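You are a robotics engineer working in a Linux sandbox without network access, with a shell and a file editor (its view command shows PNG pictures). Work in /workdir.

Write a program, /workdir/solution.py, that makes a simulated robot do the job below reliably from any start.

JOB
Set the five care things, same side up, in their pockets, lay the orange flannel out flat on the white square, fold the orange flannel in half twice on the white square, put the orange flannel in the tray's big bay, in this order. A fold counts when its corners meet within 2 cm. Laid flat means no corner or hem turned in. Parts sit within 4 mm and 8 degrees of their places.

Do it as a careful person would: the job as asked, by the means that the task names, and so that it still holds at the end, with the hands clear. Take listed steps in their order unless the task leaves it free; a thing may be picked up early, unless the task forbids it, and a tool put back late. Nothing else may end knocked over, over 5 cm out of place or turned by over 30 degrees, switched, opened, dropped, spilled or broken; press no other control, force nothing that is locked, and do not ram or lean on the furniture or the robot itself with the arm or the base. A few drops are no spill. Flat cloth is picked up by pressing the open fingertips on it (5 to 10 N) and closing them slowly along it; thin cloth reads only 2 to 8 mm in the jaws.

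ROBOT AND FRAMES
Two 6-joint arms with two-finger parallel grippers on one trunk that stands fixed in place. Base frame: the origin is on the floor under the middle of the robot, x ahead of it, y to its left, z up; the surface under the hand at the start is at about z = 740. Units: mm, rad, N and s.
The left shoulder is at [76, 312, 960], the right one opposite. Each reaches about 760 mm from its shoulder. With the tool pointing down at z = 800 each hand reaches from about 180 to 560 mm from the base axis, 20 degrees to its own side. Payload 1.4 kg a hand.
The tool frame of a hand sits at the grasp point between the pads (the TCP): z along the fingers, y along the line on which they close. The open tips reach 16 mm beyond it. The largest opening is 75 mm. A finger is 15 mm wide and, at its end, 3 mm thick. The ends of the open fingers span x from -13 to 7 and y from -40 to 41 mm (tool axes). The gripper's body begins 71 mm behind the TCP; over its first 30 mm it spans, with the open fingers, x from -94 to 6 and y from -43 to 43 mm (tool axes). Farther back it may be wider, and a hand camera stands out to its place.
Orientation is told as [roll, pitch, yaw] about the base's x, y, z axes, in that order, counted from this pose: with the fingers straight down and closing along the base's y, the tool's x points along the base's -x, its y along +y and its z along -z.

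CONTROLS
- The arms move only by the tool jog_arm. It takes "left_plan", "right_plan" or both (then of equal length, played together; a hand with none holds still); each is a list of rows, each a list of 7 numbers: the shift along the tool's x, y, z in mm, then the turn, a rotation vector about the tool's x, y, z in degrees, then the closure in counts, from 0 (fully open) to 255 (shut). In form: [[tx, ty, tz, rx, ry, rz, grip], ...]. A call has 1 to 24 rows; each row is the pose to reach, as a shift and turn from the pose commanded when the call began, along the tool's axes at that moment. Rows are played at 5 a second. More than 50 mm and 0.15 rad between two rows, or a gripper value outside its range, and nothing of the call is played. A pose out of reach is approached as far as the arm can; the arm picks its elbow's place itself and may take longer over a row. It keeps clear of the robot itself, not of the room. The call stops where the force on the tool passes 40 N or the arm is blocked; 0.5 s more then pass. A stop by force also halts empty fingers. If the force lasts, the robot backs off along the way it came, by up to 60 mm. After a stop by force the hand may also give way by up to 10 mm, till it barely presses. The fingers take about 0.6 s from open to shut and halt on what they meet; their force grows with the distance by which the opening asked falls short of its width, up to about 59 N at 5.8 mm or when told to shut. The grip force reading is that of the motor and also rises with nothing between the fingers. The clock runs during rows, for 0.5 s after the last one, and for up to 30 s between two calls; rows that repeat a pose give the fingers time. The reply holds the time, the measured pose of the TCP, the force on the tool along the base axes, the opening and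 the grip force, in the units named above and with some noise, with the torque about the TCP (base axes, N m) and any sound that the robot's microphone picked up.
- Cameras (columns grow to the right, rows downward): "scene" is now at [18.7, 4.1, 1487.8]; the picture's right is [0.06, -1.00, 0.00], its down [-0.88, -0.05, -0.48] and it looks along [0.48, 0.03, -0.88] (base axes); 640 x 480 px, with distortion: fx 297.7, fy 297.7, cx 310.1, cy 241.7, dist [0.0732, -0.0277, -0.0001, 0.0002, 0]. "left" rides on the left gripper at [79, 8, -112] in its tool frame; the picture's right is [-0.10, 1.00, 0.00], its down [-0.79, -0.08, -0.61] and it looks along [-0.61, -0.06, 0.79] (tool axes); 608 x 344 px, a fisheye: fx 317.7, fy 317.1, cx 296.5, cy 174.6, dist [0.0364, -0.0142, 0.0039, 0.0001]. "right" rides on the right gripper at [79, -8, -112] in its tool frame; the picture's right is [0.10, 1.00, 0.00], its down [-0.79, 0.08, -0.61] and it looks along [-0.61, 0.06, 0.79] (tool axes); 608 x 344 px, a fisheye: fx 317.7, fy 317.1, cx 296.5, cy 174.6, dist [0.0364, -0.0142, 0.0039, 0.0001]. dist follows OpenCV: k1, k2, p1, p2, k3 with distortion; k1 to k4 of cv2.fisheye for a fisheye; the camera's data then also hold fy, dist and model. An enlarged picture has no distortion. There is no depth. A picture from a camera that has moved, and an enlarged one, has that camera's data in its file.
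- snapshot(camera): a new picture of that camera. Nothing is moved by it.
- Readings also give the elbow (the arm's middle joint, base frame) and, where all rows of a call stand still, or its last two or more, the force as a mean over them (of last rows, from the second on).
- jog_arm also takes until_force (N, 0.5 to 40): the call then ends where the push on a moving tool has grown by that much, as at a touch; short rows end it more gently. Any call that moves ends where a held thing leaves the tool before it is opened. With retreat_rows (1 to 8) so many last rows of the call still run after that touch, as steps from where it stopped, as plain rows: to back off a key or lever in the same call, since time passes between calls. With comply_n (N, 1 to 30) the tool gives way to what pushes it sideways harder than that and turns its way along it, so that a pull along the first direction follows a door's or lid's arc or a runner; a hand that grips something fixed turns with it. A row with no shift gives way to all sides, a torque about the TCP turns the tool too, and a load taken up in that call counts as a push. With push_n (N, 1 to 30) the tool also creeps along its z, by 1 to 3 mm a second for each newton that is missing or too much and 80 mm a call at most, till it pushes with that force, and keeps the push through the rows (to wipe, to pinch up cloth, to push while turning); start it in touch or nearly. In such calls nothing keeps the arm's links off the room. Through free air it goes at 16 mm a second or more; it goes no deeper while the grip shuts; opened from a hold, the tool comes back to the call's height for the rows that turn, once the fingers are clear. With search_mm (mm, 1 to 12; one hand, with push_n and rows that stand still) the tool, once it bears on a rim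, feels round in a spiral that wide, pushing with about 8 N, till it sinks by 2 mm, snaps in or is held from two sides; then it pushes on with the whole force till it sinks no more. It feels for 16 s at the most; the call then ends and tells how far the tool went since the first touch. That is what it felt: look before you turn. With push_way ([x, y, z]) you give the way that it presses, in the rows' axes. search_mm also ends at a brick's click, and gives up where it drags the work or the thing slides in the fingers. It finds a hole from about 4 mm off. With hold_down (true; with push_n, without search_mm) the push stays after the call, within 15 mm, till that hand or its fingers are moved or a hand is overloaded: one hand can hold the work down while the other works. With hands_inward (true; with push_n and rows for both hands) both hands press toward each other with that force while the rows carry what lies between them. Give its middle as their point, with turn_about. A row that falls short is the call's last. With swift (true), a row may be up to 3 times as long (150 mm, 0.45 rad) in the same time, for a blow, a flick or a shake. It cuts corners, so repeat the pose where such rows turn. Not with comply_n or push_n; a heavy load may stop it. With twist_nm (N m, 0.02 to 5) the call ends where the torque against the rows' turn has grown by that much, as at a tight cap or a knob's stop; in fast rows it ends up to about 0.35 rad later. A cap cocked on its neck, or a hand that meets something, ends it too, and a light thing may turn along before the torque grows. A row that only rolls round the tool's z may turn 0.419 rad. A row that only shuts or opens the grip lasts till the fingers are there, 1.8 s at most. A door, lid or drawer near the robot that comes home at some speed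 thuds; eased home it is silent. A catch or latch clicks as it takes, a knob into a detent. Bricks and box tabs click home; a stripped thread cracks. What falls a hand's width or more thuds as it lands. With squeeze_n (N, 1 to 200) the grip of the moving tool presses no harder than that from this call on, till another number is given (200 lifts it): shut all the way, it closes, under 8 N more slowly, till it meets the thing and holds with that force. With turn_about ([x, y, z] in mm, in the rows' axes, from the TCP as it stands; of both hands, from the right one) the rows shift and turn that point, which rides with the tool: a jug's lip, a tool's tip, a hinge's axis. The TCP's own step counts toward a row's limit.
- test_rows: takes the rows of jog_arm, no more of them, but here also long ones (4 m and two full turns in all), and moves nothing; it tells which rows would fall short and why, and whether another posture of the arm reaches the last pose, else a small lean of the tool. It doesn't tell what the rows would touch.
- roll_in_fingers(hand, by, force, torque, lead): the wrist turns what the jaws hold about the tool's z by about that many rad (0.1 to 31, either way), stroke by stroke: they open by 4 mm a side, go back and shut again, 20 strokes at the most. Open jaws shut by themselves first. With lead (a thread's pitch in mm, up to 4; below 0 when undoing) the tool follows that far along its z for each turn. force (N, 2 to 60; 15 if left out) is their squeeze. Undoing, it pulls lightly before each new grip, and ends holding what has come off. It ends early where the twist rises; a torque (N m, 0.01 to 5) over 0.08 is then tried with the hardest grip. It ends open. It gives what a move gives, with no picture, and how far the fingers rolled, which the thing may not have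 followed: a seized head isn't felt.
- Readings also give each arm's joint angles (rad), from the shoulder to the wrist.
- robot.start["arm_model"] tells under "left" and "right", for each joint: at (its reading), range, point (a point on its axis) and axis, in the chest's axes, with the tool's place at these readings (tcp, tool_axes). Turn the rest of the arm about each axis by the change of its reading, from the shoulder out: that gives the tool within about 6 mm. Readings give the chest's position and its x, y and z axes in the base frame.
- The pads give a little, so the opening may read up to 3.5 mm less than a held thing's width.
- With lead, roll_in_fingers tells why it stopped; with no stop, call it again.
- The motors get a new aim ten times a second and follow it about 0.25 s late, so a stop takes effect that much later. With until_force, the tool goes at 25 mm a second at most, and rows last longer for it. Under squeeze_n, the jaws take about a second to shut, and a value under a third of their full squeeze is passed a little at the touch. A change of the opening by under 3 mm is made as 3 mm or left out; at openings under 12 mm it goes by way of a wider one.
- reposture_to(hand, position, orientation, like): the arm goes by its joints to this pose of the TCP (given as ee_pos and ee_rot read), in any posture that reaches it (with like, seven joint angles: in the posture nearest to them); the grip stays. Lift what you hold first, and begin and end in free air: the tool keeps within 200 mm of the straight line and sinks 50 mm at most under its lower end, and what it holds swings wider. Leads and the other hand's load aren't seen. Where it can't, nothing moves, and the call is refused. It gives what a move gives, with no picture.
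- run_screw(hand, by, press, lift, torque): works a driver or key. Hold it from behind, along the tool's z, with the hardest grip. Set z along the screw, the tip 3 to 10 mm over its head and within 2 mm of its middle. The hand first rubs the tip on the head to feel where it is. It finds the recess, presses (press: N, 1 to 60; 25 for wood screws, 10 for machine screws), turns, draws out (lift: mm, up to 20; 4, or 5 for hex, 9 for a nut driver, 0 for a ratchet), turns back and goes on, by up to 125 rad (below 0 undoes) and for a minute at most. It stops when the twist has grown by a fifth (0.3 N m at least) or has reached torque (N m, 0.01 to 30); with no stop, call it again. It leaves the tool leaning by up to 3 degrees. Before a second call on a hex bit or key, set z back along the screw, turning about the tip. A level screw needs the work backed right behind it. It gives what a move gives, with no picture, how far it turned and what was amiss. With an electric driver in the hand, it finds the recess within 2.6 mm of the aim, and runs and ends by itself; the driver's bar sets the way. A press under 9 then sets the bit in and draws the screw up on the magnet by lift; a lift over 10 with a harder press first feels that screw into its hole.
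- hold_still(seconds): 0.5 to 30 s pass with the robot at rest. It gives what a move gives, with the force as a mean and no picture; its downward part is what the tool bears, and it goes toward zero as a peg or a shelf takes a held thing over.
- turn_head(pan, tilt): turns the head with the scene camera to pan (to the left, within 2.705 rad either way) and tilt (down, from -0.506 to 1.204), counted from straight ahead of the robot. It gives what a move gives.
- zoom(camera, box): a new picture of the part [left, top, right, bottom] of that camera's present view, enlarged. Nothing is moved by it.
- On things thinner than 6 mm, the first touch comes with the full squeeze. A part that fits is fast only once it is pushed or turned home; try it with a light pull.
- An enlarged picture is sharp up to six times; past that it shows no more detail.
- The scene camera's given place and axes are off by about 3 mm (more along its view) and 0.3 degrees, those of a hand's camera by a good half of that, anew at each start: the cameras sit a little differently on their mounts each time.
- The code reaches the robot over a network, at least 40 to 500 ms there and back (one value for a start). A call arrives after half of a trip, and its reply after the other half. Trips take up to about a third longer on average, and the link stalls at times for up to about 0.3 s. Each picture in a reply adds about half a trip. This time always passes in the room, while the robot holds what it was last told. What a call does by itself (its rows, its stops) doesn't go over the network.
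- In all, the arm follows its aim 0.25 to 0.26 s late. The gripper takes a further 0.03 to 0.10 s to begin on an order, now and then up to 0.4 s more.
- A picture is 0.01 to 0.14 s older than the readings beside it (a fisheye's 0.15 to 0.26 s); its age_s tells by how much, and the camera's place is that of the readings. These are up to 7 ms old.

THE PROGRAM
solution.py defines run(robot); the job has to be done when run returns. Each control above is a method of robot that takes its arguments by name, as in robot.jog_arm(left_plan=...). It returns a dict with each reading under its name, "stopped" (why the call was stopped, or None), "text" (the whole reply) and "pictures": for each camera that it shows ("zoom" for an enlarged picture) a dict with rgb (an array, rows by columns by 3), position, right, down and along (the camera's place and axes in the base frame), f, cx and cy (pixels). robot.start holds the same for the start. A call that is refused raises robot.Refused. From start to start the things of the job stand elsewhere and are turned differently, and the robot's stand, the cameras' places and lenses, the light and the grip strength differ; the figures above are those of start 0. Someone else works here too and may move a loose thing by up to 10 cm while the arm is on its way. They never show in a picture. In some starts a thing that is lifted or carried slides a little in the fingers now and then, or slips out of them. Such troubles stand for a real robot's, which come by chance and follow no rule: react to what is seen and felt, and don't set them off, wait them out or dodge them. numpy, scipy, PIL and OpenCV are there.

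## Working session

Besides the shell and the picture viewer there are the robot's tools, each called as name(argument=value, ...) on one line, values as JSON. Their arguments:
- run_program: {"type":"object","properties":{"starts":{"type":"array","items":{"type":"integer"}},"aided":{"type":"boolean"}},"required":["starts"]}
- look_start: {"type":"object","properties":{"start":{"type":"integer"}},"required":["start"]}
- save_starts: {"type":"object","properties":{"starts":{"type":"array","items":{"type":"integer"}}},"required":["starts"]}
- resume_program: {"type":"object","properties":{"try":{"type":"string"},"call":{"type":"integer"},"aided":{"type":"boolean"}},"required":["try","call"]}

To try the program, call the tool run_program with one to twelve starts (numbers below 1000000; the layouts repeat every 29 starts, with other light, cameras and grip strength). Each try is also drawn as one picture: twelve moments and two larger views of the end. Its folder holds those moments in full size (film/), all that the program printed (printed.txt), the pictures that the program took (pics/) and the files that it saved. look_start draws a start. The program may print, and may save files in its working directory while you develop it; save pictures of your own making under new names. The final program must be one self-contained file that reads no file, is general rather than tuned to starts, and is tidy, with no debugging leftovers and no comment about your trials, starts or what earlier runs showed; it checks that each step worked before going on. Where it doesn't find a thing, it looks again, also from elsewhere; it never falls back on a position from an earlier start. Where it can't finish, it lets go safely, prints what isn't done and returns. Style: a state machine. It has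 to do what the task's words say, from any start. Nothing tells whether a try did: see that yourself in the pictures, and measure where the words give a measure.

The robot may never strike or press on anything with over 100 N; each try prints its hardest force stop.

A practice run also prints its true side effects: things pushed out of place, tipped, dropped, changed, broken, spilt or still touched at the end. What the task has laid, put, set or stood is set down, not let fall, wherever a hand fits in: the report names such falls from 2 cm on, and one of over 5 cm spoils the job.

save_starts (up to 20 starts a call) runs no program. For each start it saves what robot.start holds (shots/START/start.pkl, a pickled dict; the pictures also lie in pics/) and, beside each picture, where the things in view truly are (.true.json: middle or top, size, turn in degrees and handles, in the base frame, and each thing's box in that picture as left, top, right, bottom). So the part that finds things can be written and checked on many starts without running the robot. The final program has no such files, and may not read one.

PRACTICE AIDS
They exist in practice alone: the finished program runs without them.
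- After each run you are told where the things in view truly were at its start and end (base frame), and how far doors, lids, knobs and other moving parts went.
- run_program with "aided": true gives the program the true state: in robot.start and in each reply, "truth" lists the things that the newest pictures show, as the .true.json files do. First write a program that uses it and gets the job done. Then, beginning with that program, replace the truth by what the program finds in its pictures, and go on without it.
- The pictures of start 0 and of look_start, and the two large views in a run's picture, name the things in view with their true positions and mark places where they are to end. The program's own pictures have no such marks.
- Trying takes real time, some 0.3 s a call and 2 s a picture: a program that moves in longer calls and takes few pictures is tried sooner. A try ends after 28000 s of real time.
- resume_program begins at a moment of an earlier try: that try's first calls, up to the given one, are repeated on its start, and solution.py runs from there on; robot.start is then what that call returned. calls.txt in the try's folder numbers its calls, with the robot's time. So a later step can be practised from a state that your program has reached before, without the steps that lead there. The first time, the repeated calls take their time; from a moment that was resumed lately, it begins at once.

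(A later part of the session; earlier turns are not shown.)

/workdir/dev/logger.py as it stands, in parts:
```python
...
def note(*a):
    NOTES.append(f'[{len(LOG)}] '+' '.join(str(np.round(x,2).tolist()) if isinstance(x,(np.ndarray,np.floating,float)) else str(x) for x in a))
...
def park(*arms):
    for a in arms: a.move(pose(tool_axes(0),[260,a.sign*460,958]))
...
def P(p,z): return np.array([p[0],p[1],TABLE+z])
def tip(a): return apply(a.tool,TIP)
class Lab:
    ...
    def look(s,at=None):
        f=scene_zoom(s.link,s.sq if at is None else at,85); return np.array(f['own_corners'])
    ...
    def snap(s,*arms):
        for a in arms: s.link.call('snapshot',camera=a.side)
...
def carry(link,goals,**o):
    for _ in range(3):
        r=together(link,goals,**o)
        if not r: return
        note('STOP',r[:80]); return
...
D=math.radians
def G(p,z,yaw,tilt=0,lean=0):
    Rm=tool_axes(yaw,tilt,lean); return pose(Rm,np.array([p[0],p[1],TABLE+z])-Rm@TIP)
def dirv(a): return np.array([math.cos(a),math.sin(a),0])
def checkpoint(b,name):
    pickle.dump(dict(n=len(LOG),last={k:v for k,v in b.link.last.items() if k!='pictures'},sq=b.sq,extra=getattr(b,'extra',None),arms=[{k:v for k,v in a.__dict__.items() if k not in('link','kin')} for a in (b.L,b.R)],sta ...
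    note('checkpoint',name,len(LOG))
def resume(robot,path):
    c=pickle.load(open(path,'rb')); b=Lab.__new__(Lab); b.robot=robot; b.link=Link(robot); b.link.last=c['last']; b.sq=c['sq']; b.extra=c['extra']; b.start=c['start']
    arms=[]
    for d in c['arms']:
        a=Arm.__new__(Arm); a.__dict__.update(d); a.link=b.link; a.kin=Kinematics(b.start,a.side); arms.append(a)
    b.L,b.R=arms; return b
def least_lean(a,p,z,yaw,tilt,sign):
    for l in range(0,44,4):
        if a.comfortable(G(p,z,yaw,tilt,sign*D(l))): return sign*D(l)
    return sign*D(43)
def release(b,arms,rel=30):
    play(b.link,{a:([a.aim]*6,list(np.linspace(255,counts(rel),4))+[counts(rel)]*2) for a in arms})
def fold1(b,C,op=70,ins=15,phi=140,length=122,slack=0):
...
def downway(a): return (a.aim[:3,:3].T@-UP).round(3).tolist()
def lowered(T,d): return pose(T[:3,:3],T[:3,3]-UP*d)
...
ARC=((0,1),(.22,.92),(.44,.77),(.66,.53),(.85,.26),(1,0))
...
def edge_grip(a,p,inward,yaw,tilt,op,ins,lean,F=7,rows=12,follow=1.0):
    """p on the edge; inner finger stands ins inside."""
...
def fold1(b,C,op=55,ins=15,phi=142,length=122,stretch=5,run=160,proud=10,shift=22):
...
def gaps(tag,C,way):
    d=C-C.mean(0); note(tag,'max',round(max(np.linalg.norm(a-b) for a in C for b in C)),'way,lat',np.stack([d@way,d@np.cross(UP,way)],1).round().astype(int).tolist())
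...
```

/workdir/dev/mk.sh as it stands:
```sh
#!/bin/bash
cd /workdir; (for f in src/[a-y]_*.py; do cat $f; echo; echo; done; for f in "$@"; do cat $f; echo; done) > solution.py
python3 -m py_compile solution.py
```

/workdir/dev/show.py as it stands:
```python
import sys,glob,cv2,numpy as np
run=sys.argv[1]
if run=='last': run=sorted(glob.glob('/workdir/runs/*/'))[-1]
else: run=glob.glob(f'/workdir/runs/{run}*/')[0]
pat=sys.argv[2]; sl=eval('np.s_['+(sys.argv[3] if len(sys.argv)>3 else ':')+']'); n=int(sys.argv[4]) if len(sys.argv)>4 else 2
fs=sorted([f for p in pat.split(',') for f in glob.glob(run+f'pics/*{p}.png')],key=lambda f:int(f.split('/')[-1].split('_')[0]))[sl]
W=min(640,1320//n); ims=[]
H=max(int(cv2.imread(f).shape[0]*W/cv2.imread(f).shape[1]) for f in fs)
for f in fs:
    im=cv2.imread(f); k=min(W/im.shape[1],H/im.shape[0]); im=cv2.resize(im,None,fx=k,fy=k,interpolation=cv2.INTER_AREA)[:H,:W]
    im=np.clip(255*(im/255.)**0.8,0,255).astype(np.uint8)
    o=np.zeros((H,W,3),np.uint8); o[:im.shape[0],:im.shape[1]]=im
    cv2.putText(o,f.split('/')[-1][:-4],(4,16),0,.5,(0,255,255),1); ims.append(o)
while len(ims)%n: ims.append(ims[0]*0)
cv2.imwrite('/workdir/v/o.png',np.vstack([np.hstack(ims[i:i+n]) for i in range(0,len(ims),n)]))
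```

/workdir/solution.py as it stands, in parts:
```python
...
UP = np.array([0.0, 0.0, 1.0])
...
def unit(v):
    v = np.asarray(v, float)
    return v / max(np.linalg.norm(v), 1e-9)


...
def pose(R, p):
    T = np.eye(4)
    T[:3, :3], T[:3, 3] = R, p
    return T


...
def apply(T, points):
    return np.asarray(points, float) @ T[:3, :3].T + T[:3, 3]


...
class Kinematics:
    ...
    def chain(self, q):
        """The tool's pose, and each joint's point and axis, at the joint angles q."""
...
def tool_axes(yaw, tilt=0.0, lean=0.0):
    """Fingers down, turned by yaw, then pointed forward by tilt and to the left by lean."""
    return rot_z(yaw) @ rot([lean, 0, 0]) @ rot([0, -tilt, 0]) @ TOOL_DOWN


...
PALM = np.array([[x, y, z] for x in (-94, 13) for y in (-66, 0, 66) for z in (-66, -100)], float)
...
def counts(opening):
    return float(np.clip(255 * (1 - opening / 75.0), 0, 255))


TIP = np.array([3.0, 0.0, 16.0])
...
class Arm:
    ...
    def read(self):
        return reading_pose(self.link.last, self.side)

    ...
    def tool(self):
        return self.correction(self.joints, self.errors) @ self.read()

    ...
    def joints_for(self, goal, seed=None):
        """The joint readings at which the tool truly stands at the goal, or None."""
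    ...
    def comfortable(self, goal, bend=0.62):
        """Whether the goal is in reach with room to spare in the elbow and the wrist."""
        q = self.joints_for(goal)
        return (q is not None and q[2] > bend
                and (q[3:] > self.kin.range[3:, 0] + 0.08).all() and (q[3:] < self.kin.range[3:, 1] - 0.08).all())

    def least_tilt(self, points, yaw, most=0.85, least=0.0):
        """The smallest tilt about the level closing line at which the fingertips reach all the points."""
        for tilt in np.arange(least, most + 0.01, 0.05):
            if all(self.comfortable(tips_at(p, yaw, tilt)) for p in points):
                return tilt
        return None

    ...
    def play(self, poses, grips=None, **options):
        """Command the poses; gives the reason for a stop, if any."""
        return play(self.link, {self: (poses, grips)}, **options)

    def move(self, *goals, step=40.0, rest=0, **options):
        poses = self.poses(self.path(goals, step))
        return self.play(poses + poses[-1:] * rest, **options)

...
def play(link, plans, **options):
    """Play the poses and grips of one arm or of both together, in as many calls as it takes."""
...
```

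View /workdir/v/o.png

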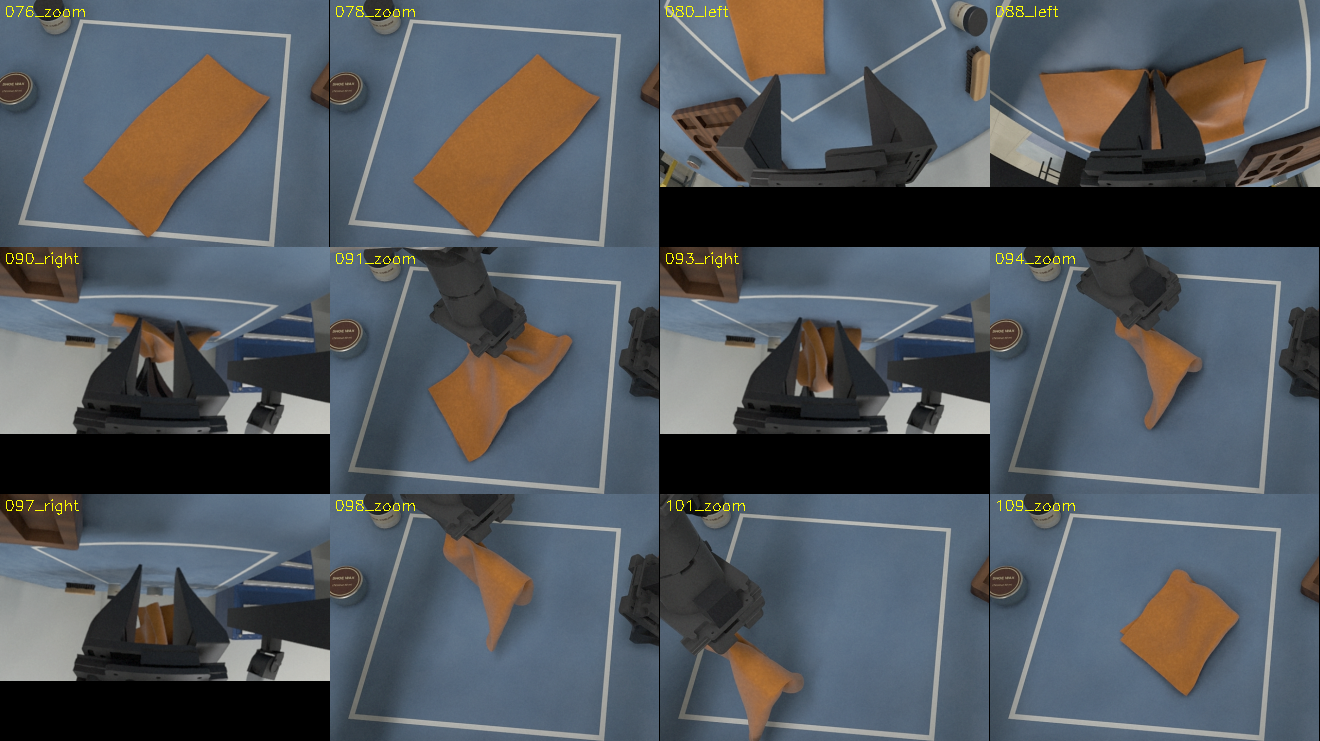

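```bash
cd /workdir; cat >> dev/logger.py <<'EOF'
def strip_frame(C):
    r,l=(C[0]+C[1])/2,(C[2]+C[3])/2; u=unit((l-r)*[1,1,0]); return P((r+l)/2,0),u,np.cross(u,UP),np.linalg.norm(l-r)/2
def frame_at(p,z,y):
    z=unit(z); y=unit(y-z*(y@z)); Rm=np.stack([np.cross(y,z),y,z],1); return pose(Rm,p-Rm@TIP)
def page(b,C,way=1,back=25,op=50,ins=32,top=10,low=48,slack=6,watch=(.25,.5,.75,1),over=0,F=3,rel=True,width=122):
    L,R,link=b.L,b.R,b.link
    m,u,w,h=strip_frame(C); d=u*way; r=h-back
    yaw=math.atan2(w[1],w[0])+(-math.pi/2 if way>0 else math.pi/2)
    edge=m-w*width-d*r
    t0=R.least_tilt([P(edge,0)],yaw,most=.6); note('t0',t0)
    p,le=edge_grip(R,edge,w,yaw,t0 or 0,op,ins,D(4),F=F); note('open',R.opening); b.snap(R)
    p=P(tip(R),0); r=(m-p)@d; c=p+d*r
    s=np.sign(tool_axes(yaw)[:,1]@w)
    def at(k):
        th=k*math.pi; n=UP*math.cos(th)+d*math.sin(th); rr=r-slack*math.sin(th)
        be=D(top+(low-top)*math.cos(th)**2); z=w*math.cos(be)-UP*math.sin(be)
        return frame_at(c-d*rr*math.cos(th)+d*over*k+UP*(14+rr*math.sin(th)),z,s*n)
    R.move(lowered(R.tool,-10),step=10); R.move(at(0.03),step=20)
    k0=0.03
    for k in watch:
        R.move(*[at(x) for x in np.arange(k,k0,-.0625)[::-1]],step=20,rest=2); k0=k; b.look(); b.snap(L)
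    b.at=at; b.extra=(d,w)
    if rel:
        R.play([R.aim]*8,list(np.linspace(255,counts(30),6))+[counts(30)]*2)
        R.move(pose(R.tool[:3,:3],R.tool[:3,3]-w*35+UP*20),step=10); R.move(pose(R.tool[:3,:3],R.tool[:3,3]+UP*60)); park(R); C=b.look(); gaps('gaps2',C,d)
    return C
EOF
cat > dev/e11.py <<'EOF'
@guarded
def run(robot):
    b=resume(robot,'/workdir/runs/025_start87/ck_f1.pkl'); L,R,link=b.L,b.R,b.link
    C=b.look(); m,u,w,h=strip_frame(C)
    L.grip=0; L.move(G(m+u*190-w*10,60,math.atan2(-u[1],-u[0]),.3))
    page(b,C); checkpoint(b,'f2')
EOF
dev/mk.sh dev/logger.py dev/e11.py
cat > /tmp/t.py <<'EOF'
exec(open('/workdir/solution.py').read())
c=pickle.load(open('/workdir/runs/025_start87/ck_f1.pkl','rb'))
class Rb: start=c['last']
b=resume(Rb,'/workdir/runs/025_start87/ck_f1.pkl'); R=b.R
print(b.sq); import re
print([l for l in open('/workdir/runs/025_start87/notes.txt') if 'cloth' in l][2])
u=dirv(D(142)); w=np.cross(u,UP); m=b.sq+w*40
for way in (1,-1):
    d=u*way; yaw=math.atan2(w[1],w[0])+(-math.pi/2 if way>0 else math.pi/2); s=np.sign(tool_axes(yaw)[:,1]@w); cc=m-w*90
    print(way,R.joints_for(G(cc-d*100,0,yaw)))
    for k in np.linspace(0,1,5):
        th=k*math.pi; n=UP*math.cos(th)+d*math.sin(th); be=D(10+38*math.cos(th)**2); z=w*math.cos(be)-UP*math.sin(be)
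        q=R.joints_for(frame_at(cc-d*100*math.cos(th)+UP*(14+100*math.sin(th)),z,s*n)); print(k,None if q is None else q.round(2))
print(R.kin.range)
EOF
python3 /tmp/t.py
```

```text
[397. 180. 740.]
[57] cloth [[514.0, 137.0, 741.0], [512.0, 138.0, 743.0], [296.0, 275.0, 742.0], [302.0, 277.0, 741.0]] 0.52 755.0 {}

1 None
0.0 [ 0.65  0.85  1.81 -0.25  1.43  1.34]
0.25 [ 0.75  0.63  2.05 -0.62  1.46  0.61]
0.5 [ 1.01  0.66  2.25 -1.18  1.7  -0.01]
0.75 [ 1.25  0.68  1.96 -0.55  1.9  -0.58]
1.0 [ 1.33  0.91  1.68 -0.15  1.88 -1.29]
-1 None
0.0 [ 1.33  0.91  1.68 -0.15  1.88 -1.29]
0.25 [ 1.25  0.68  1.96 -0.55  1.9  -0.58]
0.5 [ 1.01  0.66  2.25 -1.18  1.7  -0.01]
0.75 [ 0.75  0.63  2.05 -0.62  1.46  0.61]
1.0 [ 0.65  0.85  1.81 -0.25  1.43  1.34]
[[-2.58309  3.01942]
 [-1.53589  2.05949]
 [ 0.03491  3.05433]
 [-1.53589  1.53589]
 [ 0.03491  3.10669]
 [-2.05949  2.05949]]
```

```bash
cd /workdir; cat > dev/e11.py <<'EOF'
@guarded
def run(robot):
    b=resume(robot,'/workdir/runs/025_start87/ck_flat.pkl'); L,R,link=b.L,b.R,b.link
    C=fold1(b,b.look(),shift=80,proud=0); checkpoint(b,'f1')
    m,u,w,h=strip_frame(C)
    L.grip=0; L.move(G(m+u*190-w*10,60,math.atan2(-u[1],-u[0]),.3))
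    page(b,C); checkpoint(b,'f2')
EOF
dev/mk.sh dev/logger.py dev/e11.py
```

```text
(no output)
```

resume_program(try="025_start87", call=38, aided=true)

```text
start 87: the program ran to its end; ended at 157 s after 43 calls; force stops 0; side effects: none; picture: runs/027_start87/film.png
truly, at the start (base frame, mm): wooden care tray middle [550.0, -190.0, 751.0], turned 153.0 degrees; small wax tin middle [418.0, 399.0, 753.0], turned -83.0 degrees; crepe eraser middle [727.0, -449.0, 754.0], turned 77.0 degrees; small wax tin middle [494.0, -426.0, 753.0], turned 133.0 degrees; cream jar middle [551.0, 378.0, 764.0], turned -99.0 degrees; welt brush middle [682.0, 381.0, 758.0], turned 80.0 degrees; orange flannel middle [468.0, 167.0, 749.0], its own corners [[376.0, 80.0, 741.0], [512.0, 12.0, 743.0], [565.0, 255.0, 741.0], [421.0, 317.0, 741.0]], 57% lying open; white square top [397.0, 180.0, 740.0], turned -90.0 degrees; tray's big bay top [609.0, -220.0, 745.0], turned 153.0 degrees
truly, at the end (base frame, mm): wooden care tray middle [550.0, -190.0, 751.0], turned 153.0 degrees; small wax tin middle [418.0, 399.0, 753.0], turned -83.0 degrees; crepe eraser middle [727.0, -449.0, 754.0], turned 77.0 degrees; small wax tin middle [494.0, -426.0, 753.0], turned 133.0 degrees; cream jar middle [551.0, 378.0, 764.0], turned -99.0 degrees; welt brush middle [682.0, 381.0, 758.0], turned 80.0 degrees; orange flannel middle [305.0, 148.0, 746.0], its own corners [[318.0, 224.0, 743.0], [283.0, 225.0, 745.0], [298.0, 236.0, 742.0], [289.0, 235.0, 741.0]], 29% lying open; white square top [397.0, 180.0, 740.0], turned -90.0 degrees; tray's big bay top [609.0, -220.0, 745.0], turned 153.0 degrees
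```

```bash
cd /workdir; cut -c1-160 $(ls -d runs/*/ | tail -1)notes.txt | tail -22; python3 dev/show.py last zoom,left,right -11: 4
```

```text
[2] cloth [[284.0, 62.0, 741.0], [540.0, 52.0, 742.0], [538.0, 311.0, 741.0], [287.0, 311.0, 745.0]] 1.0 749.0 {}
[4] hover [0.03, -0.91, 16.32]
[4] hover [5.02, 4.75, 9.16]
[8] pressed 4 [-0.03, -0.96, 5.95] [0.8, -0.21, 5.8]
[8] pressed 4 [1.52, 1.8, 1.87] [-1.77, 0.88, 6.82]
[9] pinched [2.71, 3.35, 5.77] [-0.5, -0.6, 6.74] 2.1
[9] pinched [-0.49, 1.55, 1.45] [-1.22, 0.45, 9.0] 2.2
[12] cloth [[515.0, 124.0, 769.0], [525.0, 129.0, 776.0], [316.0, 281.0, 771.0], [310.0, 283.0, 771.0]] 0.16 898.0 {}
[19] cloth [[484.0, 85.0, 741.0], [488.0, 82.0, 743.0], [293.0, 244.0, 741.0], [285.0, 243.0, 741.0]] 0.53 758.0 {}
[19] gaps1 u,w [[-5.0, 0.1], [-5.69, 5.71]]
[19] checkpoint f1 19
[20] t0 0.0
[23] open 3.1
[28] cloth [[470.0, 56.0, 743.0], [472.0, 59.0, 784.0], [298.0, 237.0, 742.0], [289.0, 236.0, 741.0]] 0.45 827.0 {}
[31] cloth [[420.0, 65.0, 811.0], [394.0, 73.0, 828.0], [298.0, 237.0, 742.0], [289.0, 235.0, 741.0]] 0.34 856.0 {}
[34] cloth [[317.0, 222.0, 750.0], [295.0, 223.0, 778.0], [298.0, 236.0, 742.0], [289.0, 235.0, 741.0]] 0.29 826.0 {}
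[37] cloth [[319.0, 228.0, 742.0], [284.0, 227.0, 753.0], [298.0, 236.0, 742.0], [289.0, 235.0, 741.0]] 0.29 810.0 {}
[43] cloth [[318.0, 224.0, 743.0], [283.0, 225.0, 745.0], [298.0, 236.0, 742.0], [289.0, 235.0, 741.0]] 0.29 772.0 {}
[43] gaps2 max 35 way,lat [[-20, -9], [8, 13], [3, -5], [9, 1]]
[43] checkpoint f2 43
```

View /workdir/v/o.png

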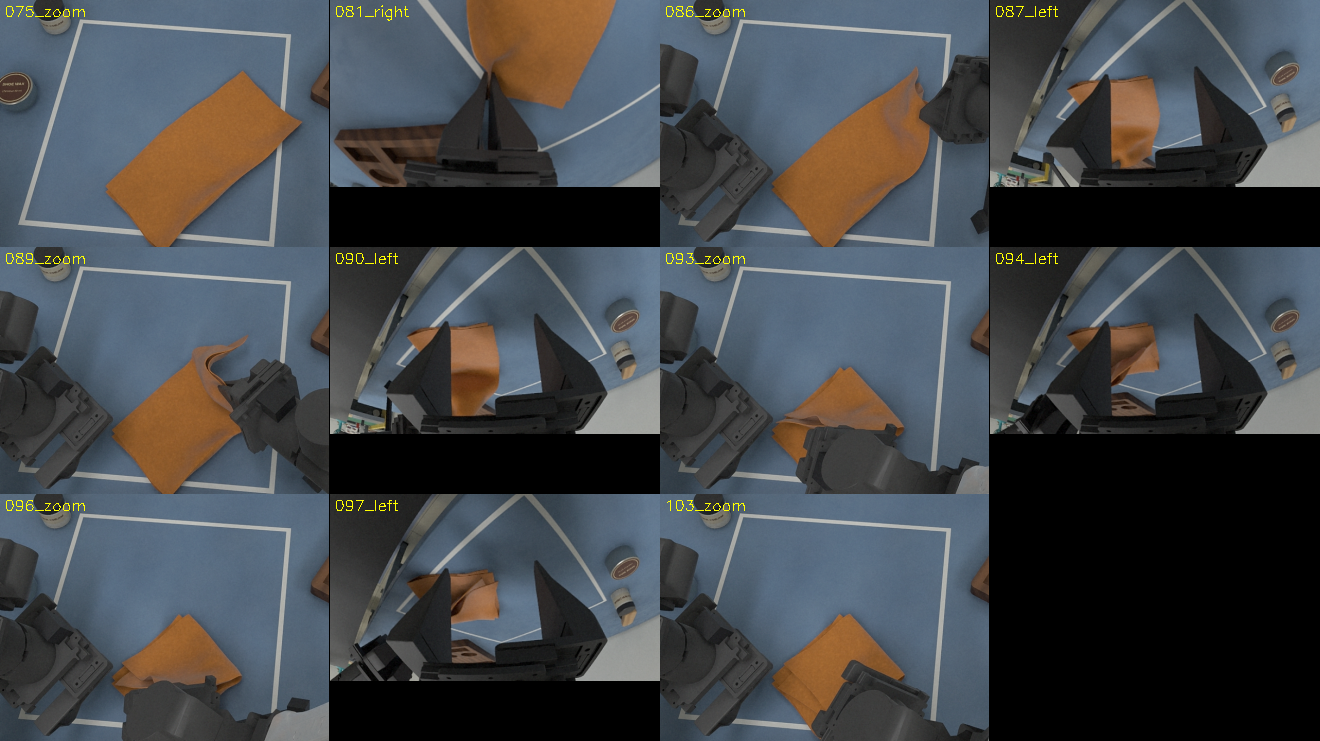

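```bash
cd /workdir; cat >> dev/logger.py <<'EOF'
def pinch1(a,p,yaw,t,op=55,F=7,rows=16,lean=0):
    a.grip=counts(op); a.move(G(p,50,yaw,t,lean)); a.move(G(p,12,yaw,t,lean),step=10,rest=3)
    T=pose(a.aim[:3,:3],a.aim[:3,3]+(P(p,0)-tip(a))*[.8,.8,0]); o=dict(push_n=F,push_way=downway(a))
    a.play([T]*7,**o); note('pressed',a.side,tip(a)-P(p,0),a.force,a.link.last[a.side+'_ft_torque'],'dz',a.tool[2,1]*op)
    r=a.play([a.aim]*(rows+4),[counts(op)]*2+list(np.linspace(counts(op),255,rows))+[255]*2,**o)
    if r: note('stop',a.opening); a.play([a.aim]*6,list(np.linspace(counts(a.opening),255,4))+[255]*2,**o)
    note('pinched',tip(a)-P(p,0),a.opening)
def fold1k(b,C,op=55,ins=15,phi=135,length=122,stretch=5,run=160,shift=22,F=10,lean=45,keep=True):
    L,R,link=b.L,b.R,b.link
    r,l=(C[0]+C[1])/2,(C[2]+C[3])/2; u=unit((l-r)*[1,1,0]); a=math.atan2(u[1],u[0]); m=(r+l)/2; h=np.linalg.norm(l-r)/2-ins
    off={R:0,L:-math.pi}; sg={R:-1,L:1}
    t={k:k.least_tilt([P(m+sg[k]*h*u,z) for z in (0,150)],a+off[k],least=.25) for k in off}
    pinch1(R,m-h*u,a,t[R],op,F); C=b.look(); l=(C[2]+C[3])/2
    pinch1(L,l-ins*u,a-math.pi,t[L],op,F); C=b.look()
    note('lengths',[round(np.linalg.norm((C[i]-tip(k))[:2])) for i,k in ((0,R),(1,R),(2,L),(3,L))])
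    h=np.linalg.norm(tip(L)-tip(R))/2; m=(tip(L)+tip(R))/2
    def at(k,c,ang,z,tilt,le=0):
        p=c+sg[k]*(h+stretch/2)*dirv(ang); return G(p,z,ang+off[k],tilt,min(-le,least_lean(k,p,z,ang+off[k],tilt,-1)) if k is R else 0)
    carry(link,{k:[at(k,m,a,150,t[k])] for k in off},step=14,rest=1)
    phi=D(phi); w=dirv(phi-math.pi/2); end=b.sq-w*(length/2+shift-4); top=end+w*run
    carry(link,{k:[at(k,m+(top-m)*s,a+(phi-a)*s,150,t[k]+(.1-t[k])*s) for s in np.linspace(.2,1,5)] for k in off},step=14,rest=4)
    carry(link,{k:[at(k,top-w*run*s,phi,8+(length+3-8)*z,.1*(1-s*(k is R)),D(lean)*s) for s,z in ARC] for k in off},step=10,rest=2)
    release(b,[L]); L.move(at(L,end-w*10,phi,60,.1),step=10)
    park(L); C=b.look(); u=dirv(phi); note('gaps1 u,w',np.array([[d@u,d@w] for d in (C[1]-C[0],C[2]-C[3])]).round()); return C
def page2(b,C,top=10,low=48,slack=4,watch=(.5,1),over=0,side=0,endz=14,rel=True):
    L,R,link=b.L,b.R,b.link
    m,d,w,h=strip_frame(C)
    p=P(tip(R),0); r=(m-p)@d; c=p+d*r; note('r',r,h,(m-p)@w)
    s=np.sign(R.tool[:3,1]@(w+UP))
    def at(k):
        th=k*math.pi; n=UP*math.cos(th)+d*math.sin(th); rr=r-slack*math.sin(th)
        be=D(top+(low-top)*math.cos(th)**2); z=w*math.cos(be)-UP*math.sin(be)
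        return frame_at(c-d*rr*math.cos(th)+(d*over+w*side)*k+UP*(endz+rr*math.sin(th)),z,s*n)
    k0=0.0
    for k in watch:
        R.move(*[at(x) for x in np.arange(k,k0+.01,-.0625)[::-1]],step=20,rest=2); k0=k; C=b.look()
    b.extra=(d,w); gaps('held',C,d)
    if rel:
        R.play([R.aim]*8,list(np.linspace(255,counts(20),6))+[counts(20)]*2)
        R.move(pose(R.tool[:3,:3],R.tool[:3,3]-w*35+UP*15),step=10); R.move(pose(R.tool[:3,:3],R.tool[:3,3]+UP*60)); park(R); C=b.look(); gaps('gaps2',C,d)
    return C
EOF
cat > dev/e11.py <<'EOF'
@guarded
def run(robot):
    b=resume(robot,'/workdir/runs/025_start87/ck_flat.pkl'); L,R,link=b.L,b.R,b.link
    C=fold1k(b,b.look()); checkpoint(b,'f1')
    page2(b,C,watch=(.25,.5,.65,.8,1)); checkpoint(b,'f2')
EOF
dev/mk.sh dev/logger.py dev/e11.py
cat > dev/nt.sh <<'EOF'
#!/bin/bash
# notes of last run(s), without cloth lines unless asked
n=$(ls -d /workdir/runs/*/ | tail -1 | sed 's/.*runs.//; s/_.*//')
for r in /workdir/runs/${n}_*/; do echo "== $(basename $r)"; grep -vE "${1:-cloth|checkpoint}" $r/notes.txt | cut -c1-170 | tail -${2:-20}; done
EOF
chmod +x dev/nt.sh
```

```text
(no output)
```

resume_program(try="025_start87", call=38, aided=true)

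```text
start 87: the program ran to its end; ended at 125 s after 21 calls; force stops 0; side effects: flannel is still touched; picture: runs/028_start87/film.png
truly, at the start (base frame, mm): wooden care tray middle [550.0, -190.0, 751.0], turned 153.0 degrees; small wax tin middle [418.0, 399.0, 753.0], turned -83.0 degrees; crepe eraser middle [727.0, -449.0, 754.0], turned 77.0 degrees; small wax tin middle [494.0, -426.0, 753.0], turned 133.0 degrees; cream jar middle [551.0, 378.0, 764.0], turned -99.0 degrees; welt brush middle [682.0, 381.0, 758.0], turned 80.0 degrees; orange flannel middle [468.0, 167.0, 749.0], its own corners [[376.0, 80.0, 741.0], [512.0, 12.0, 743.0], [565.0, 255.0, 741.0], [421.0, 317.0, 741.0]], 57% lying open; white square top [397.0, 180.0, 740.0], turned -90.0 degrees; tray's big bay top [609.0, -220.0, 745.0], turned 153.0 degrees
truly, at the end (base frame, mm): wooden care tray middle [550.0, -190.0, 751.0], turned 153.0 degrees; small wax tin middle [418.0, 399.0, 753.0], turned -83.0 degrees; crepe eraser middle [727.0, -449.0, 754.0], turned 77.0 degrees; small wax tin middle [494.0, -426.0, 753.0], turned 133.0 degrees; cream jar middle [551.0, 378.0, 764.0], turned -99.0 degrees; welt brush middle [682.0, 381.0, 758.0], turned 80.0 degrees; orange flannel middle [380.0, 162.0, 743.0], its own corners [[513.0, 110.0, 741.0], [515.0, 108.0, 743.0], [331.0, 290.0, 742.0], [327.0, 291.0, 741.0]], 53% lying open; white square top [397.0, 180.0, 740.0], turned -90.0 degrees; tray's big bay top [609.0, -220.0, 745.0], turned 153.0 degrees
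EXC
```

```bash
cd /workdir; dev/nt.sh; python3 dev/show.py last zoom,left,right -8: 4
```

```text
== 028_start87
[12] pinched [-2.81, 3.39, 1.37] 2.4
[13] lengths [112, 114, 105, 110]
[21] gaps1 u,w [[-3.0, 0.0], [-4.0, 2.0]]
[21] r 107.17 129.58 109.18
[21] Traceback (most recent call last):
  File "solution.py", line 621, in run
    try: body(robot)
         ~~~~^^^^^^^
  File "solution.py", line 1037, in run
    ~~~~~^^^^^^^^^^^^^^^^^^^^^^^^^^^^^
  File "solution.py", line 1026, in page2
    R.move(*[at(x) for x in np.arange(k,k0+.01,-.0625)[::-1]],step=20,rest=2); k0=k; C=b.look()
    ~~~~~~^^^^^^^^^^^^^^^^^^^^^^^^^^^^^^^^^^^^^^^^^^^^^^^^^^^^^^^^^^^^^^^^^^^
  File "solution.py", line 564, in move
    poses = self.poses(self.path(goals, step))
                       ~~~~~~~~~^^^^^^^^^^^^^
  File "solution.py", line 530, in path
    raise Trouble(f"the {self.side} hand does not reach {np.round(goal[:3, 3])}")
<run_path>.Trouble: the right hand does not reach [396.  52. 820.]
```

View /workdir/v/o.png

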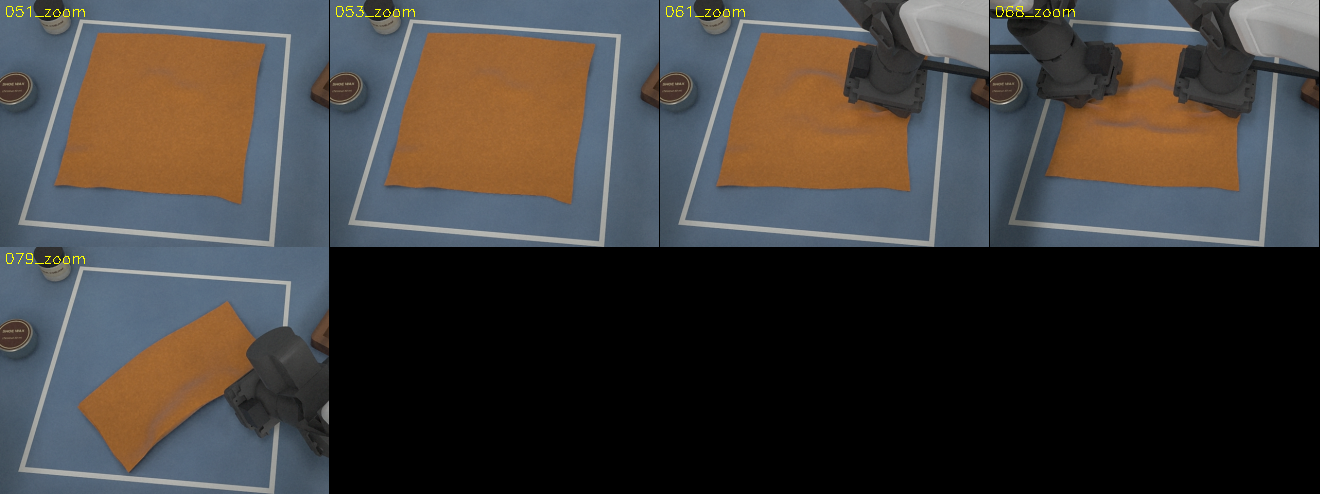

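```bash
cd /workdir; cat > /tmp/t.py <<'EOF'
exec(open('/workdir/solution.py').read())
c=pickle.load(open('/workdir/runs/025_start87/ck_f1.pkl','rb'))
class Rb: start=c['last']
b=resume(Rb,'/workdir/runs/025_start87/ck_f1.pkl'); R,L=b.R,b.L
L.errors[:]=0; R.errors[:]=0
q=L.joints_for(G([400,300],0,0)); T,pts,ax=L.kin.chain(q); print(q.round(2),pts.round(),ax.round(1))
def clear(a,q):
    T,pts,_=a.kin.chain(q); S=np.vstack([np.linspace(pts[i],pts[i+1],6) for i in (2,3,4)]+[np.linspace(pts[5],apply(T,[0,0,-100]),4)])
    d=lambda S:np.hypot(np.maximum(S[:,0]-152,0),np.maximum(S[:,2]-885,0)).min()
    H=apply(T,np.vstack([PALM,[[x,y,z] for x in(60,105) for y in(-25,25) for z in (-95,-140)]]))
    return round(min(d(S)-40,d(H))),round(H[:,2].min()-740)
for sq in [(347,80),(347,180),(397,80),(397,180),(447,130)]:
  for phi in (90,75):
    sq=np.array([*sq[:2],740.]); u=dirv(D(phi)); w=np.cross(u,UP); d=-u
    out=[L.comfortable(G(sq+[0,111,0],0,D(90),t)) for t in (-.3,0,.3)]
    cc=np.array([385,sq[1],740.]); s=np.sign(tool_axes(D(phi))[:,1]@w)
    for k in np.linspace(0,1,5):
        th=k*math.pi; n=UP*math.cos(th)+d*math.sin(th); be=D(15+33*math.cos(th)**2); z=w*math.cos(be)-UP*math.sin(be)
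        q=L.joints_for(frame_at(cc-d*110*math.cos(th)+UP*(14+110*math.sin(th)),z,s*n)); out.append(None if q is None else (q[[2,3,5]].round(1).tolist(),clear(L,q)))
    print(sq[:2],phi,*out)
EOF
python3 /tmp/t.py
```

```text
[-0.    0.72  1.79  0.63  1.57 -0.  ] [[  60.  300.  919.]
 [  80.  300.  960.]
 [ 254.  300. 1159.]
 [ 447.  300.  996.]
 [ 486.  300.  922.]
 [ 447.  300.  887.]] [[ 0.  0. -1.]
 [-0.  1.  0.]
 [-0.  1. -0.]
 [-0.  1. -0.]
 [ 1.  0.  0.]
 [-0. -0.  1.]]
[347.  80.] 90 True True True ([2.8, -0.9, 1.8], (49, 31)) ([2.8, -0.7, 1.0], (52, 71)) ([2.6, -0.9, 0.3], (57, 55)) ([2.1, -0.1, 0.0], (52, 70)) ([1.7, 0.1, -0.6], (81, 31))
[347.  80.] 75 True True True ([2.7, -0.8, 1.5], (82, 31)) ([2.8, -0.8, 0.8], (67, 70)) ([2.8, -1.2, 0.2], (57, 55)) ([2.3, -0.4, -0.2], (50, 70)) ([2.0, -0.2, -0.9], (47, 31))
[347. 180.] 90 True True True ([2.8, -0.9, 1.4], (47, 31)) ([2.9, -0.8, 0.7], (53, 70)) ([2.9, -1.2, 0.2], (56, 55)) ([2.5, -0.4, -0.1], (52, 70)) ([2.2, -0.2, -0.8], (74, 31))
[347. 180.] 75 True True True ([2.6, -0.7, 1.2], (88, 31)) ([2.8, -0.8, 0.5], (67, 70)) ([3.0, -1.3, 0.0], (52, 55)) ([2.7, -0.7, -0.4], (50, 70)) ([2.5, -0.5, -1.0], (43, 31))
[397.  80.] 90 True True True ([2.8, -0.9, 1.8], (49, 31)) ([2.8, -0.7, 1.0], (52, 71)) ([2.6, -0.9, 0.3], (57, 55)) ([2.1, -0.1, 0.0], (52, 70)) ([1.7, 0.1, -0.6], (81, 31))
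[397.  80.] 75 True True True ([2.7, -0.8, 1.5], (82, 31)) ([2.8, -0.8, 0.8], (67, 70)) ([2.8, -1.2, 0.2], (57, 55)) ([2.3, -0.4, -0.2], (50, 70)) ([2.0, -0.2, -0.9], (47, 31))
[397. 180.] 90 True True True ([2.8, -0.9, 1.4], (47, 31)) ([2.9, -0.8, 0.7], (53, 70)) ([2.9, -1.2, 0.2], (56, 55)) ([2.5, -0.4, -0.1], (52, 70)) ([2.2, -0.2, -0.8], (74, 31))
[397. 180.] 75 True True True ([2.6, -0.7, 1.2], (88, 31)) ([2.8, -0.8, 0.5], (67, 70)) ([3.0, -1.3, 0.0], (52, 55)) ([2.7, -0.7, -0.4], (50, 70)) ([2.5, -0.5, -1.0], (43, 31))
[447. 130.] 90 True True True ([2.9, -0.9, 1.6], (46, 31)) ([2.9, -0.8, 0.9], (53, 71)) ([2.8, -1.1, 0.3], (57, 55)) ([2.3, -0.3, -0.0], (52, 70)) ([2.0, -0.0, -0.7], (78, 31))
[447. 130.] 75 True True True ([2.7, -0.7, 1.3], (84, 31)) ([2.8, -0.8, 0.6], (67, 70)) ([2.9, -1.3, 0.1], (54, 55)) ([2.5, -0.6, -0.3], (50, 70)) ([2.3, -0.3, -0.9], (46, 31))
```

```bash
cd /workdir; cat >> dev/logger.py <<'EOF'
def fold1k(b,C,op=55,ins=15,phi=85,length=122,stretch=5,run=150,cx=400,F=10,lean=45,keep=True):
    L,R,link=b.L,b.R,b.link
    r,l=(C[0]+C[1])/2,(C[2]+C[3])/2; u=unit((l-r)*[1,1,0]); a=math.atan2(u[1],u[0]); m=(r+l)/2; h=np.linalg.norm(l-r)/2-ins
    sg={R:-1,L:1}
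    t={R:R.least_tilt([P(m-h*u,z) for z in (0,150)],a,least=.25),L:-.1}
    pinch1(R,m-h*u,a,t[R],op,F); C=b.look(); l=(C[2]+C[3])/2
    pinch1(L,l-ins*u,a,t[L],op,F); C=b.look()
    note('lengths',[round(np.linalg.norm((C[i]-tip(k))[:2])) for i,k in ((0,R),(1,R),(2,L),(3,L))])
    h=np.linalg.norm(tip(L)-tip(R))/2; m=(tip(L)+tip(R))/2
    def at(k,c,ang,z,tilt,le=0):
        p=c+sg[k]*(h+stretch/2)*dirv(ang); return G(p,z,ang,tilt,least_lean(k,p,z,ang,tilt,-1) if k is R else min(-le,least_lean(k,p,z,ang,tilt,-1)))
    carry(link,{k:[at(k,m,a,150,t[k])] for k in sg},step=14,rest=1)
    phi=D(phi); w=dirv(phi-math.pi/2); end=P([cx,b.sq[1]],0); top=end+w*run; t1={R:.25,L:0}
    carry(link,{k:[at(k,m+(top-m)*s,a+(phi-a)*s,150,t[k]+(t1[k]-t[k])*s) for s in np.linspace(.2,1,5)] for k in sg},step=14,rest=4)
    carry(link,{k:[at(k,top-w*run*s,phi,8+(length+3-8)*z,t1[k],D(lean)*s) for s,z in ARC] for k in sg},step=10,rest=2)
    release(b,[R]); R.move(at(R,end-w*10,phi,60,t1[R]),step=10)
    park(R); C=b.look(); u=dirv(phi); note('gaps1 u,w',np.array([[d@u,d@w] for d in (C[1]-C[0],C[2]-C[3])]).round()); return C
def page2(b,C,top=15,low=48,slack=4,watch=(.5,1),over=0,side=0,endz=14,rel=True):
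    A,link=b.L,b.link
    m,d,w,h=strip_frame(C); d=-d
    p=P(tip(A),0); r=(m-p)@d; c=p+d*r; note('r',r,h,(m-p)@w)
    s=np.sign(A.tool[:3,1]@(w+UP))
    def at(k):
        th=k*math.pi; n=UP*math.cos(th)+d*math.sin(th); rr=r-slack*math.sin(th)
        be=D(top+(low-top)*math.cos(th)**2); z=w*math.cos(be)-UP*math.sin(be)
        return frame_at(c-d*rr*math.cos(th)+(d*over+w*side)*k+UP*(endz+rr*math.sin(th)),z,s*n)
    k0=0.0
    for k in watch:
        r_=A.move(*[at(x) for x in np.arange(k,k0+.01,-.0625)[::-1]],step=20,rest=2); k0=k; C=b.look()
        if r_: note('STOP',r_)
    b.extra=(d,w); gaps('held',C,d)
    if rel:
        A.play([A.aim]*8,list(np.linspace(255,counts(20),6))+[counts(20)]*2)
        A.move(pose(A.tool[:3,:3],A.tool[:3,3]-w*35+UP*15),step=10); A.move(pose(A.tool[:3,:3],A.tool[:3,3]+UP*80)); A.move(G([330,330],180,0)); park(A); C=b.look(); gaps('gaps2',C,d)
    return C
EOF
dev/mk.sh dev/logger.py dev/e11.py
```

```text
(no output)
```

resume_program(try="025_start87", call=38, aided=true)

```text
start 87: the program ran to its end; ended at 164 s after 37 calls; force stops 0; side effects: none; picture: runs/029_start87/film.png
truly, at the start (base frame, mm): wooden care tray middle [550.0, -190.0, 751.0], turned 153.0 degrees; small wax tin middle [418.0, 399.0, 753.0], turned -83.0 degrees; crepe eraser middle [727.0, -449.0, 754.0], turned 77.0 degrees; small wax tin middle [494.0, -426.0, 753.0], turned 133.0 degrees; cream jar middle [551.0, 378.0, 764.0], turned -99.0 degrees; welt brush middle [682.0, 381.0, 758.0], turned 80.0 degrees; orange flannel middle [468.0, 167.0, 749.0], its own corners [[376.0, 80.0, 741.0], [512.0, 12.0, 743.0], [565.0, 255.0, 741.0], [421.0, 317.0, 741.0]], 57% lying open; white square top [397.0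, 180.0, 740.0], turned -90.0 degrees; tray's big bay top [609.0, -220.0, 745.0], turned 153.0 degrees
truly, at the end (base frame, mm): wooden care tray middle [550.0, -190.0, 751.0], turned 153.0 degrees; small wax tin middle [418.0, 399.0, 753.0], turned -83.0 degrees; crepe eraser middle [727.0, -449.0, 754.0], turned 77.0 degrees; small wax tin middle [494.0, -426.0, 753.0], turned 133.0 degrees; cream jar middle [551.0, 378.0, 764.0], turned -99.0 degrees; welt brush middle [682.0, 381.0, 758.0], turned 80.0 degrees; orange flannel middle [426.0, 104.0, 746.0], its own corners [[483.0, 32.0, 741.0], [485.0, 34.0, 743.0], [436.0, 14.0, 741.0], [391.0, 157.0, 763.0]], 29% lying open; white square top [397.0, 180.0, 740.0], turned -90.0 degrees; tray's big bay top [609.0, -220.0, 745.0], turned 153.0 degrees
```

```bash
cd /workdir; dev/nt.sh; python3 dev/show.py last zoom,left,right -8: 4
```

```text
== 029_start87
[5] pressed right [-1.21, -1.74, 5.16] [-1.86, -2.17, 9.75] [-0.04, 0.22, 0.04] dz 0.13
[6] stop 7.4
[7] pinched [2.13, 2.76, 5.26] 2.1
[11] pressed left [1.27, 2.74, 2.46] [0.81, 4.03, 12.38] [0.15, 0.21, -0.07] dz -0.82
[12] pinched [3.7, -5.1, 1.62] 2.2
[13] lengths [114, 110, 99, 110]
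[21] gaps1 u,w [[2.0, 1.0], [6.0, -11.0]]
[21] r 114.0 128.26 104.69
[31] held max 158 way,lat [[27, 50], [24, 52], [23, -31], [-73, -70]]
[37] gaps2 max 157 way,lat [[27, 35], [25, 36], [45, -12], [-97, -59]]
```

View /workdir/v/o.png

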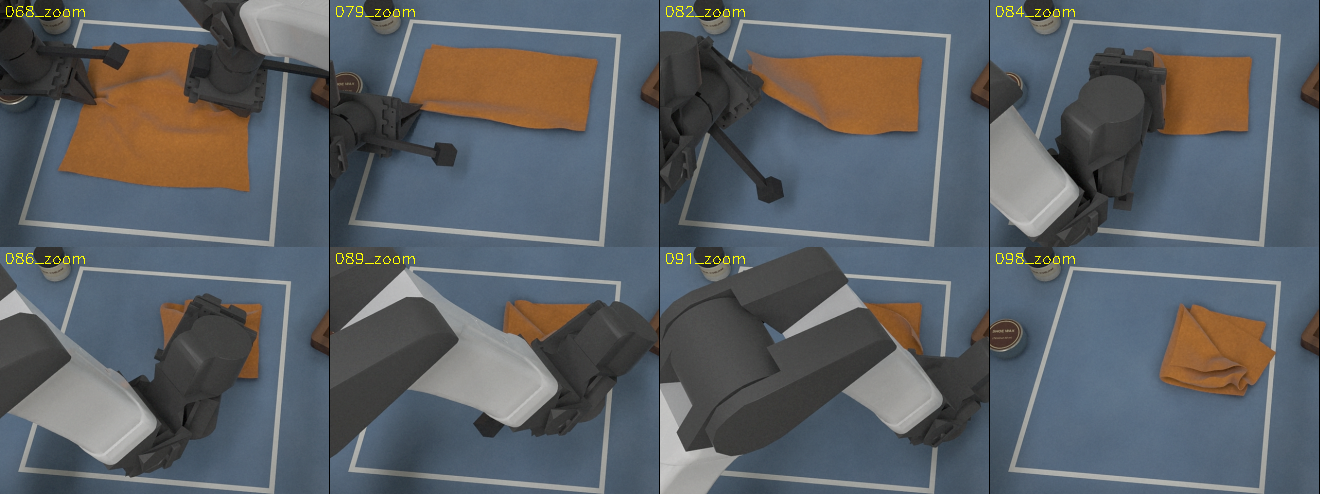

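```bash
cd /workdir; cat >> dev/logger.py <<'EOF'
BODY=np.vstack([PALM,[[x,y,z] for x in(60,102) for y in(-28,28) for z in (-95,-135)]])
def book(b,C,op=55,a=68,F=10,beta=10,delta=18,lean=41,tilt=22,lift=165,run=150,allow=4,length=122,show=True,tow=0,strip=False):
    L,R,link=b.L,b.R,b.link
    r,l=(C[0]+C[1])/2,(C[2]+C[3])/2; u=unit((l-r)*[1,1,0]); a0=math.atan2(u[1],u[0]); m=(r+l)/2; h=np.linalg.norm(l-r)/2
    sg={R:-1,L:1}; t=D(tilt); tr=max(t,R.least_tilt([P(m-a*u,0)],a0) or 0); note('tilt',math.degrees(tr))
    pinch1(R,m-a*u,a0,tr,op,F); C=b.look(); r,l=(C[0]+C[1])/2,(C[2]+C[3])/2; u=unit((l-r)*[1,1,0])
    pinch1(L,l-(h-a)*u,a0-math.pi,t,op,F); C=b.look()
    note('lengths',[round(abs((C[i]-tip(k))@np.cross(u,UP))) for i,k in ((0,R),(1,R),(2,L),(3,L))],[round(abs((C[i]-tip(k))@u)) for i,k in ((0,R),(1,R),(2,L),(3,L))])
    a=np.linalg.norm(tip(L)-tip(R))/2; m=P((tip(L)+tip(R))/2,0)
    def at(k,S,be,open_,z):
        """S spine, be book direction, open_ half angle"""
        yaw=be-sg[k]*open_; side=sg[k]*dirv(be+math.pi/2); s=1-open_/(math.pi/2)
        p=S-dirv(yaw)*(a+1-(allow+1)*s)+side*delta/2*s
        for le in np.append(np.arange(0,lean,2),lean):
            T=G(p,z,yaw,t,-sg[k]*D(le))
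            if ((apply(T,BODY)-S)@side).min()>6 and le>=lean*min(1,1.3*s)-1: break
        return T
    be=a0-math.pi/2
    carry(link,{k:[at(k,m,be,math.pi/2,lift)] for k in sg},step=14,rest=1); b.look()
    beta=D(beta); way=dirv(beta-math.pi/2); end=b.sq+dirv(beta)*63+way*50; top=end-way*(run-60)
    end=top+way*run
    ss=np.linspace(0,1,9)[1:]
    carry(link,{k:[at(k,m+(top-m)*s,be+(beta-be)*s,math.pi/2*(1-s),lift) for s in ss[:4]] for k in sg},step=14,rest=2); b.look()
    carry(link,{k:[at(k,m+(top-m)*s,be+(beta-be)*s,math.pi/2*(1-s),lift) for s in ss[4:]] for k in sg},step=14,rest=4); C=b.look(); gaps('hang',C,-dirv(beta)); b.snap(L,R)
    note('tips',tip(L)-tip(R),L.force,R.force)
    carry(link,{k:[at(k,top+way*run*s,beta,0,10+(length-10)*z+4*(k is L)*s) for s,z in ARC] for k in sg},step=10,rest=2)
    C=b.look(); gaps('held',C,-dirv(beta)); b.snap(L)
    b.extra=(-dirv(beta),-way); checkpoint(b,'held')
    release(b,[R],20); R.move(pose(R.tool[:3,:3],R.tool[:3,3]+way*45+UP*15),step=10); R.move(pose(R.tool[:3,:3],R.tool[:3,3]+way*30+UP*80)); park(R)
    p=P(tip(L),0); L.move(G(p+way*delta,14,beta,t,0),step=10,rest=2); C=b.look(); gaps('moved',C,-dirv(beta))
    release(b,[L],30); L.move(G(p+way*(delta+10),70,beta,t,0),step=10); park(L); C=b.look(); gaps('gaps2',C,-dirv(beta)); return C
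EOF
cat > dev/e11.py <<'EOF'
@guarded
def run(robot):
    b=resume(robot,'/workdir/runs/025_start87/ck_flat.pkl'); L,R,link=b.L,b.R,b.link
    book(b,b.look()); checkpoint(b,'f2')
EOF
dev/mk.sh dev/logger.py dev/e11.py
```

```text
(no output)
```

resume_program(try="025_start87", call=38, aided=true)

```text
start 87: the program ran to its end; ended at 107 s after 13 calls; force stops 0; side effects: flannel is still touched; picture: runs/030_start87/film.png
truly, at the start (base frame, mm): wooden care tray middle [550.0, -190.0, 751.0], turned 153.0 degrees; small wax tin middle [418.0, 399.0, 753.0], turned -83.0 degrees; crepe eraser middle [727.0, -449.0, 754.0], turned 77.0 degrees; small wax tin middle [494.0, -426.0, 753.0], turned 133.0 degrees; cream jar middle [551.0, 378.0, 764.0], turned -99.0 degrees; welt brush middle [682.0, 381.0, 758.0], turned 80.0 degrees; orange flannel middle [468.0, 167.0, 749.0], its own corners [[376.0, 80.0, 741.0], [512.0, 12.0, 743.0], [565.0, 255.0, 741.0], [421.0, 317.0, 741.0]], 57% lying open; white square top [397.0, 180.0, 740.0], turned -90.0 degrees; tray's big bay top [609.0, -220.0, 745.0], turned 153.0 degrees
truly, at the end (base frame, mm): wooden care tray middle [550.0, -190.0, 751.0], turned 153.0 degrees; small wax tin middle [418.0, 399.0, 753.0], turned -83.0 degrees; crepe eraser middle [727.0, -449.0, 754.0], turned 77.0 degrees; small wax tin middle [494.0, -426.0, 753.0], turned 133.0 degrees; cream jar middle [551.0, 378.0, 764.0], turned -99.0 degrees; welt brush middle [682.0, 381.0, 758.0], turned 80.0 degrees; orange flannel middle [419.0, 188.0, 744.0], its own corners [[308.0, 59.0, 741.0], [528.0, 60.0, 742.0], [514.0, 317.0, 741.0], [341.0, 310.0, 741.0]], 80% lying open; white square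 top [397.0, 180.0, 740.0], turned -90.0 degrees; tray's big bay top [609.0, -220.0, 745.0], turned 153.0 degrees
EXC
```

```bash
cd /workdir; dev/nt.sh; python3 dev/show.py last zoom,left,right -10: 4
```

```text
== 030_start87
[13] Traceback (most recent call last):
  File "solution.py", line 621, in run
    try: body(robot)
         ~~~~^^^^^^^
  File "solution.py", line 1102, in run
    ~~~~^^^^^^^^^^^^
  File "solution.py", line 1085, in book
    carry(link,{k:[at(k,m,be,math.pi/2,lift)] for k in sg},step=14,rest=1); b.look()
    ~~~~~^^^^^^^^^^^^^^^^^^^^^^^^^^^^^^^^^^^^^^^^^^^^^^^^^^^^^^^^^^^^^^^^^
  File "solution.py", line 726, in carry
    r=together(link,goals,**o)
  File "solution.py", line 652, in together
    n=max(len(a.path(g,step)) for a,g in goals.items())
  File "solution.py", line 652, in <genexpr>
    n=max(len(a.path(g,step)) for a,g in goals.items())
              ~~~~~~^^^^^^^^
  File "solution.py", line 530, in path
    raise Trouble(f"the {self.side} hand does not reach {np.round(goal[:3, 3])}")
<run_path>.Trouble: the right hand does not reach [425. 119. 917.]
```

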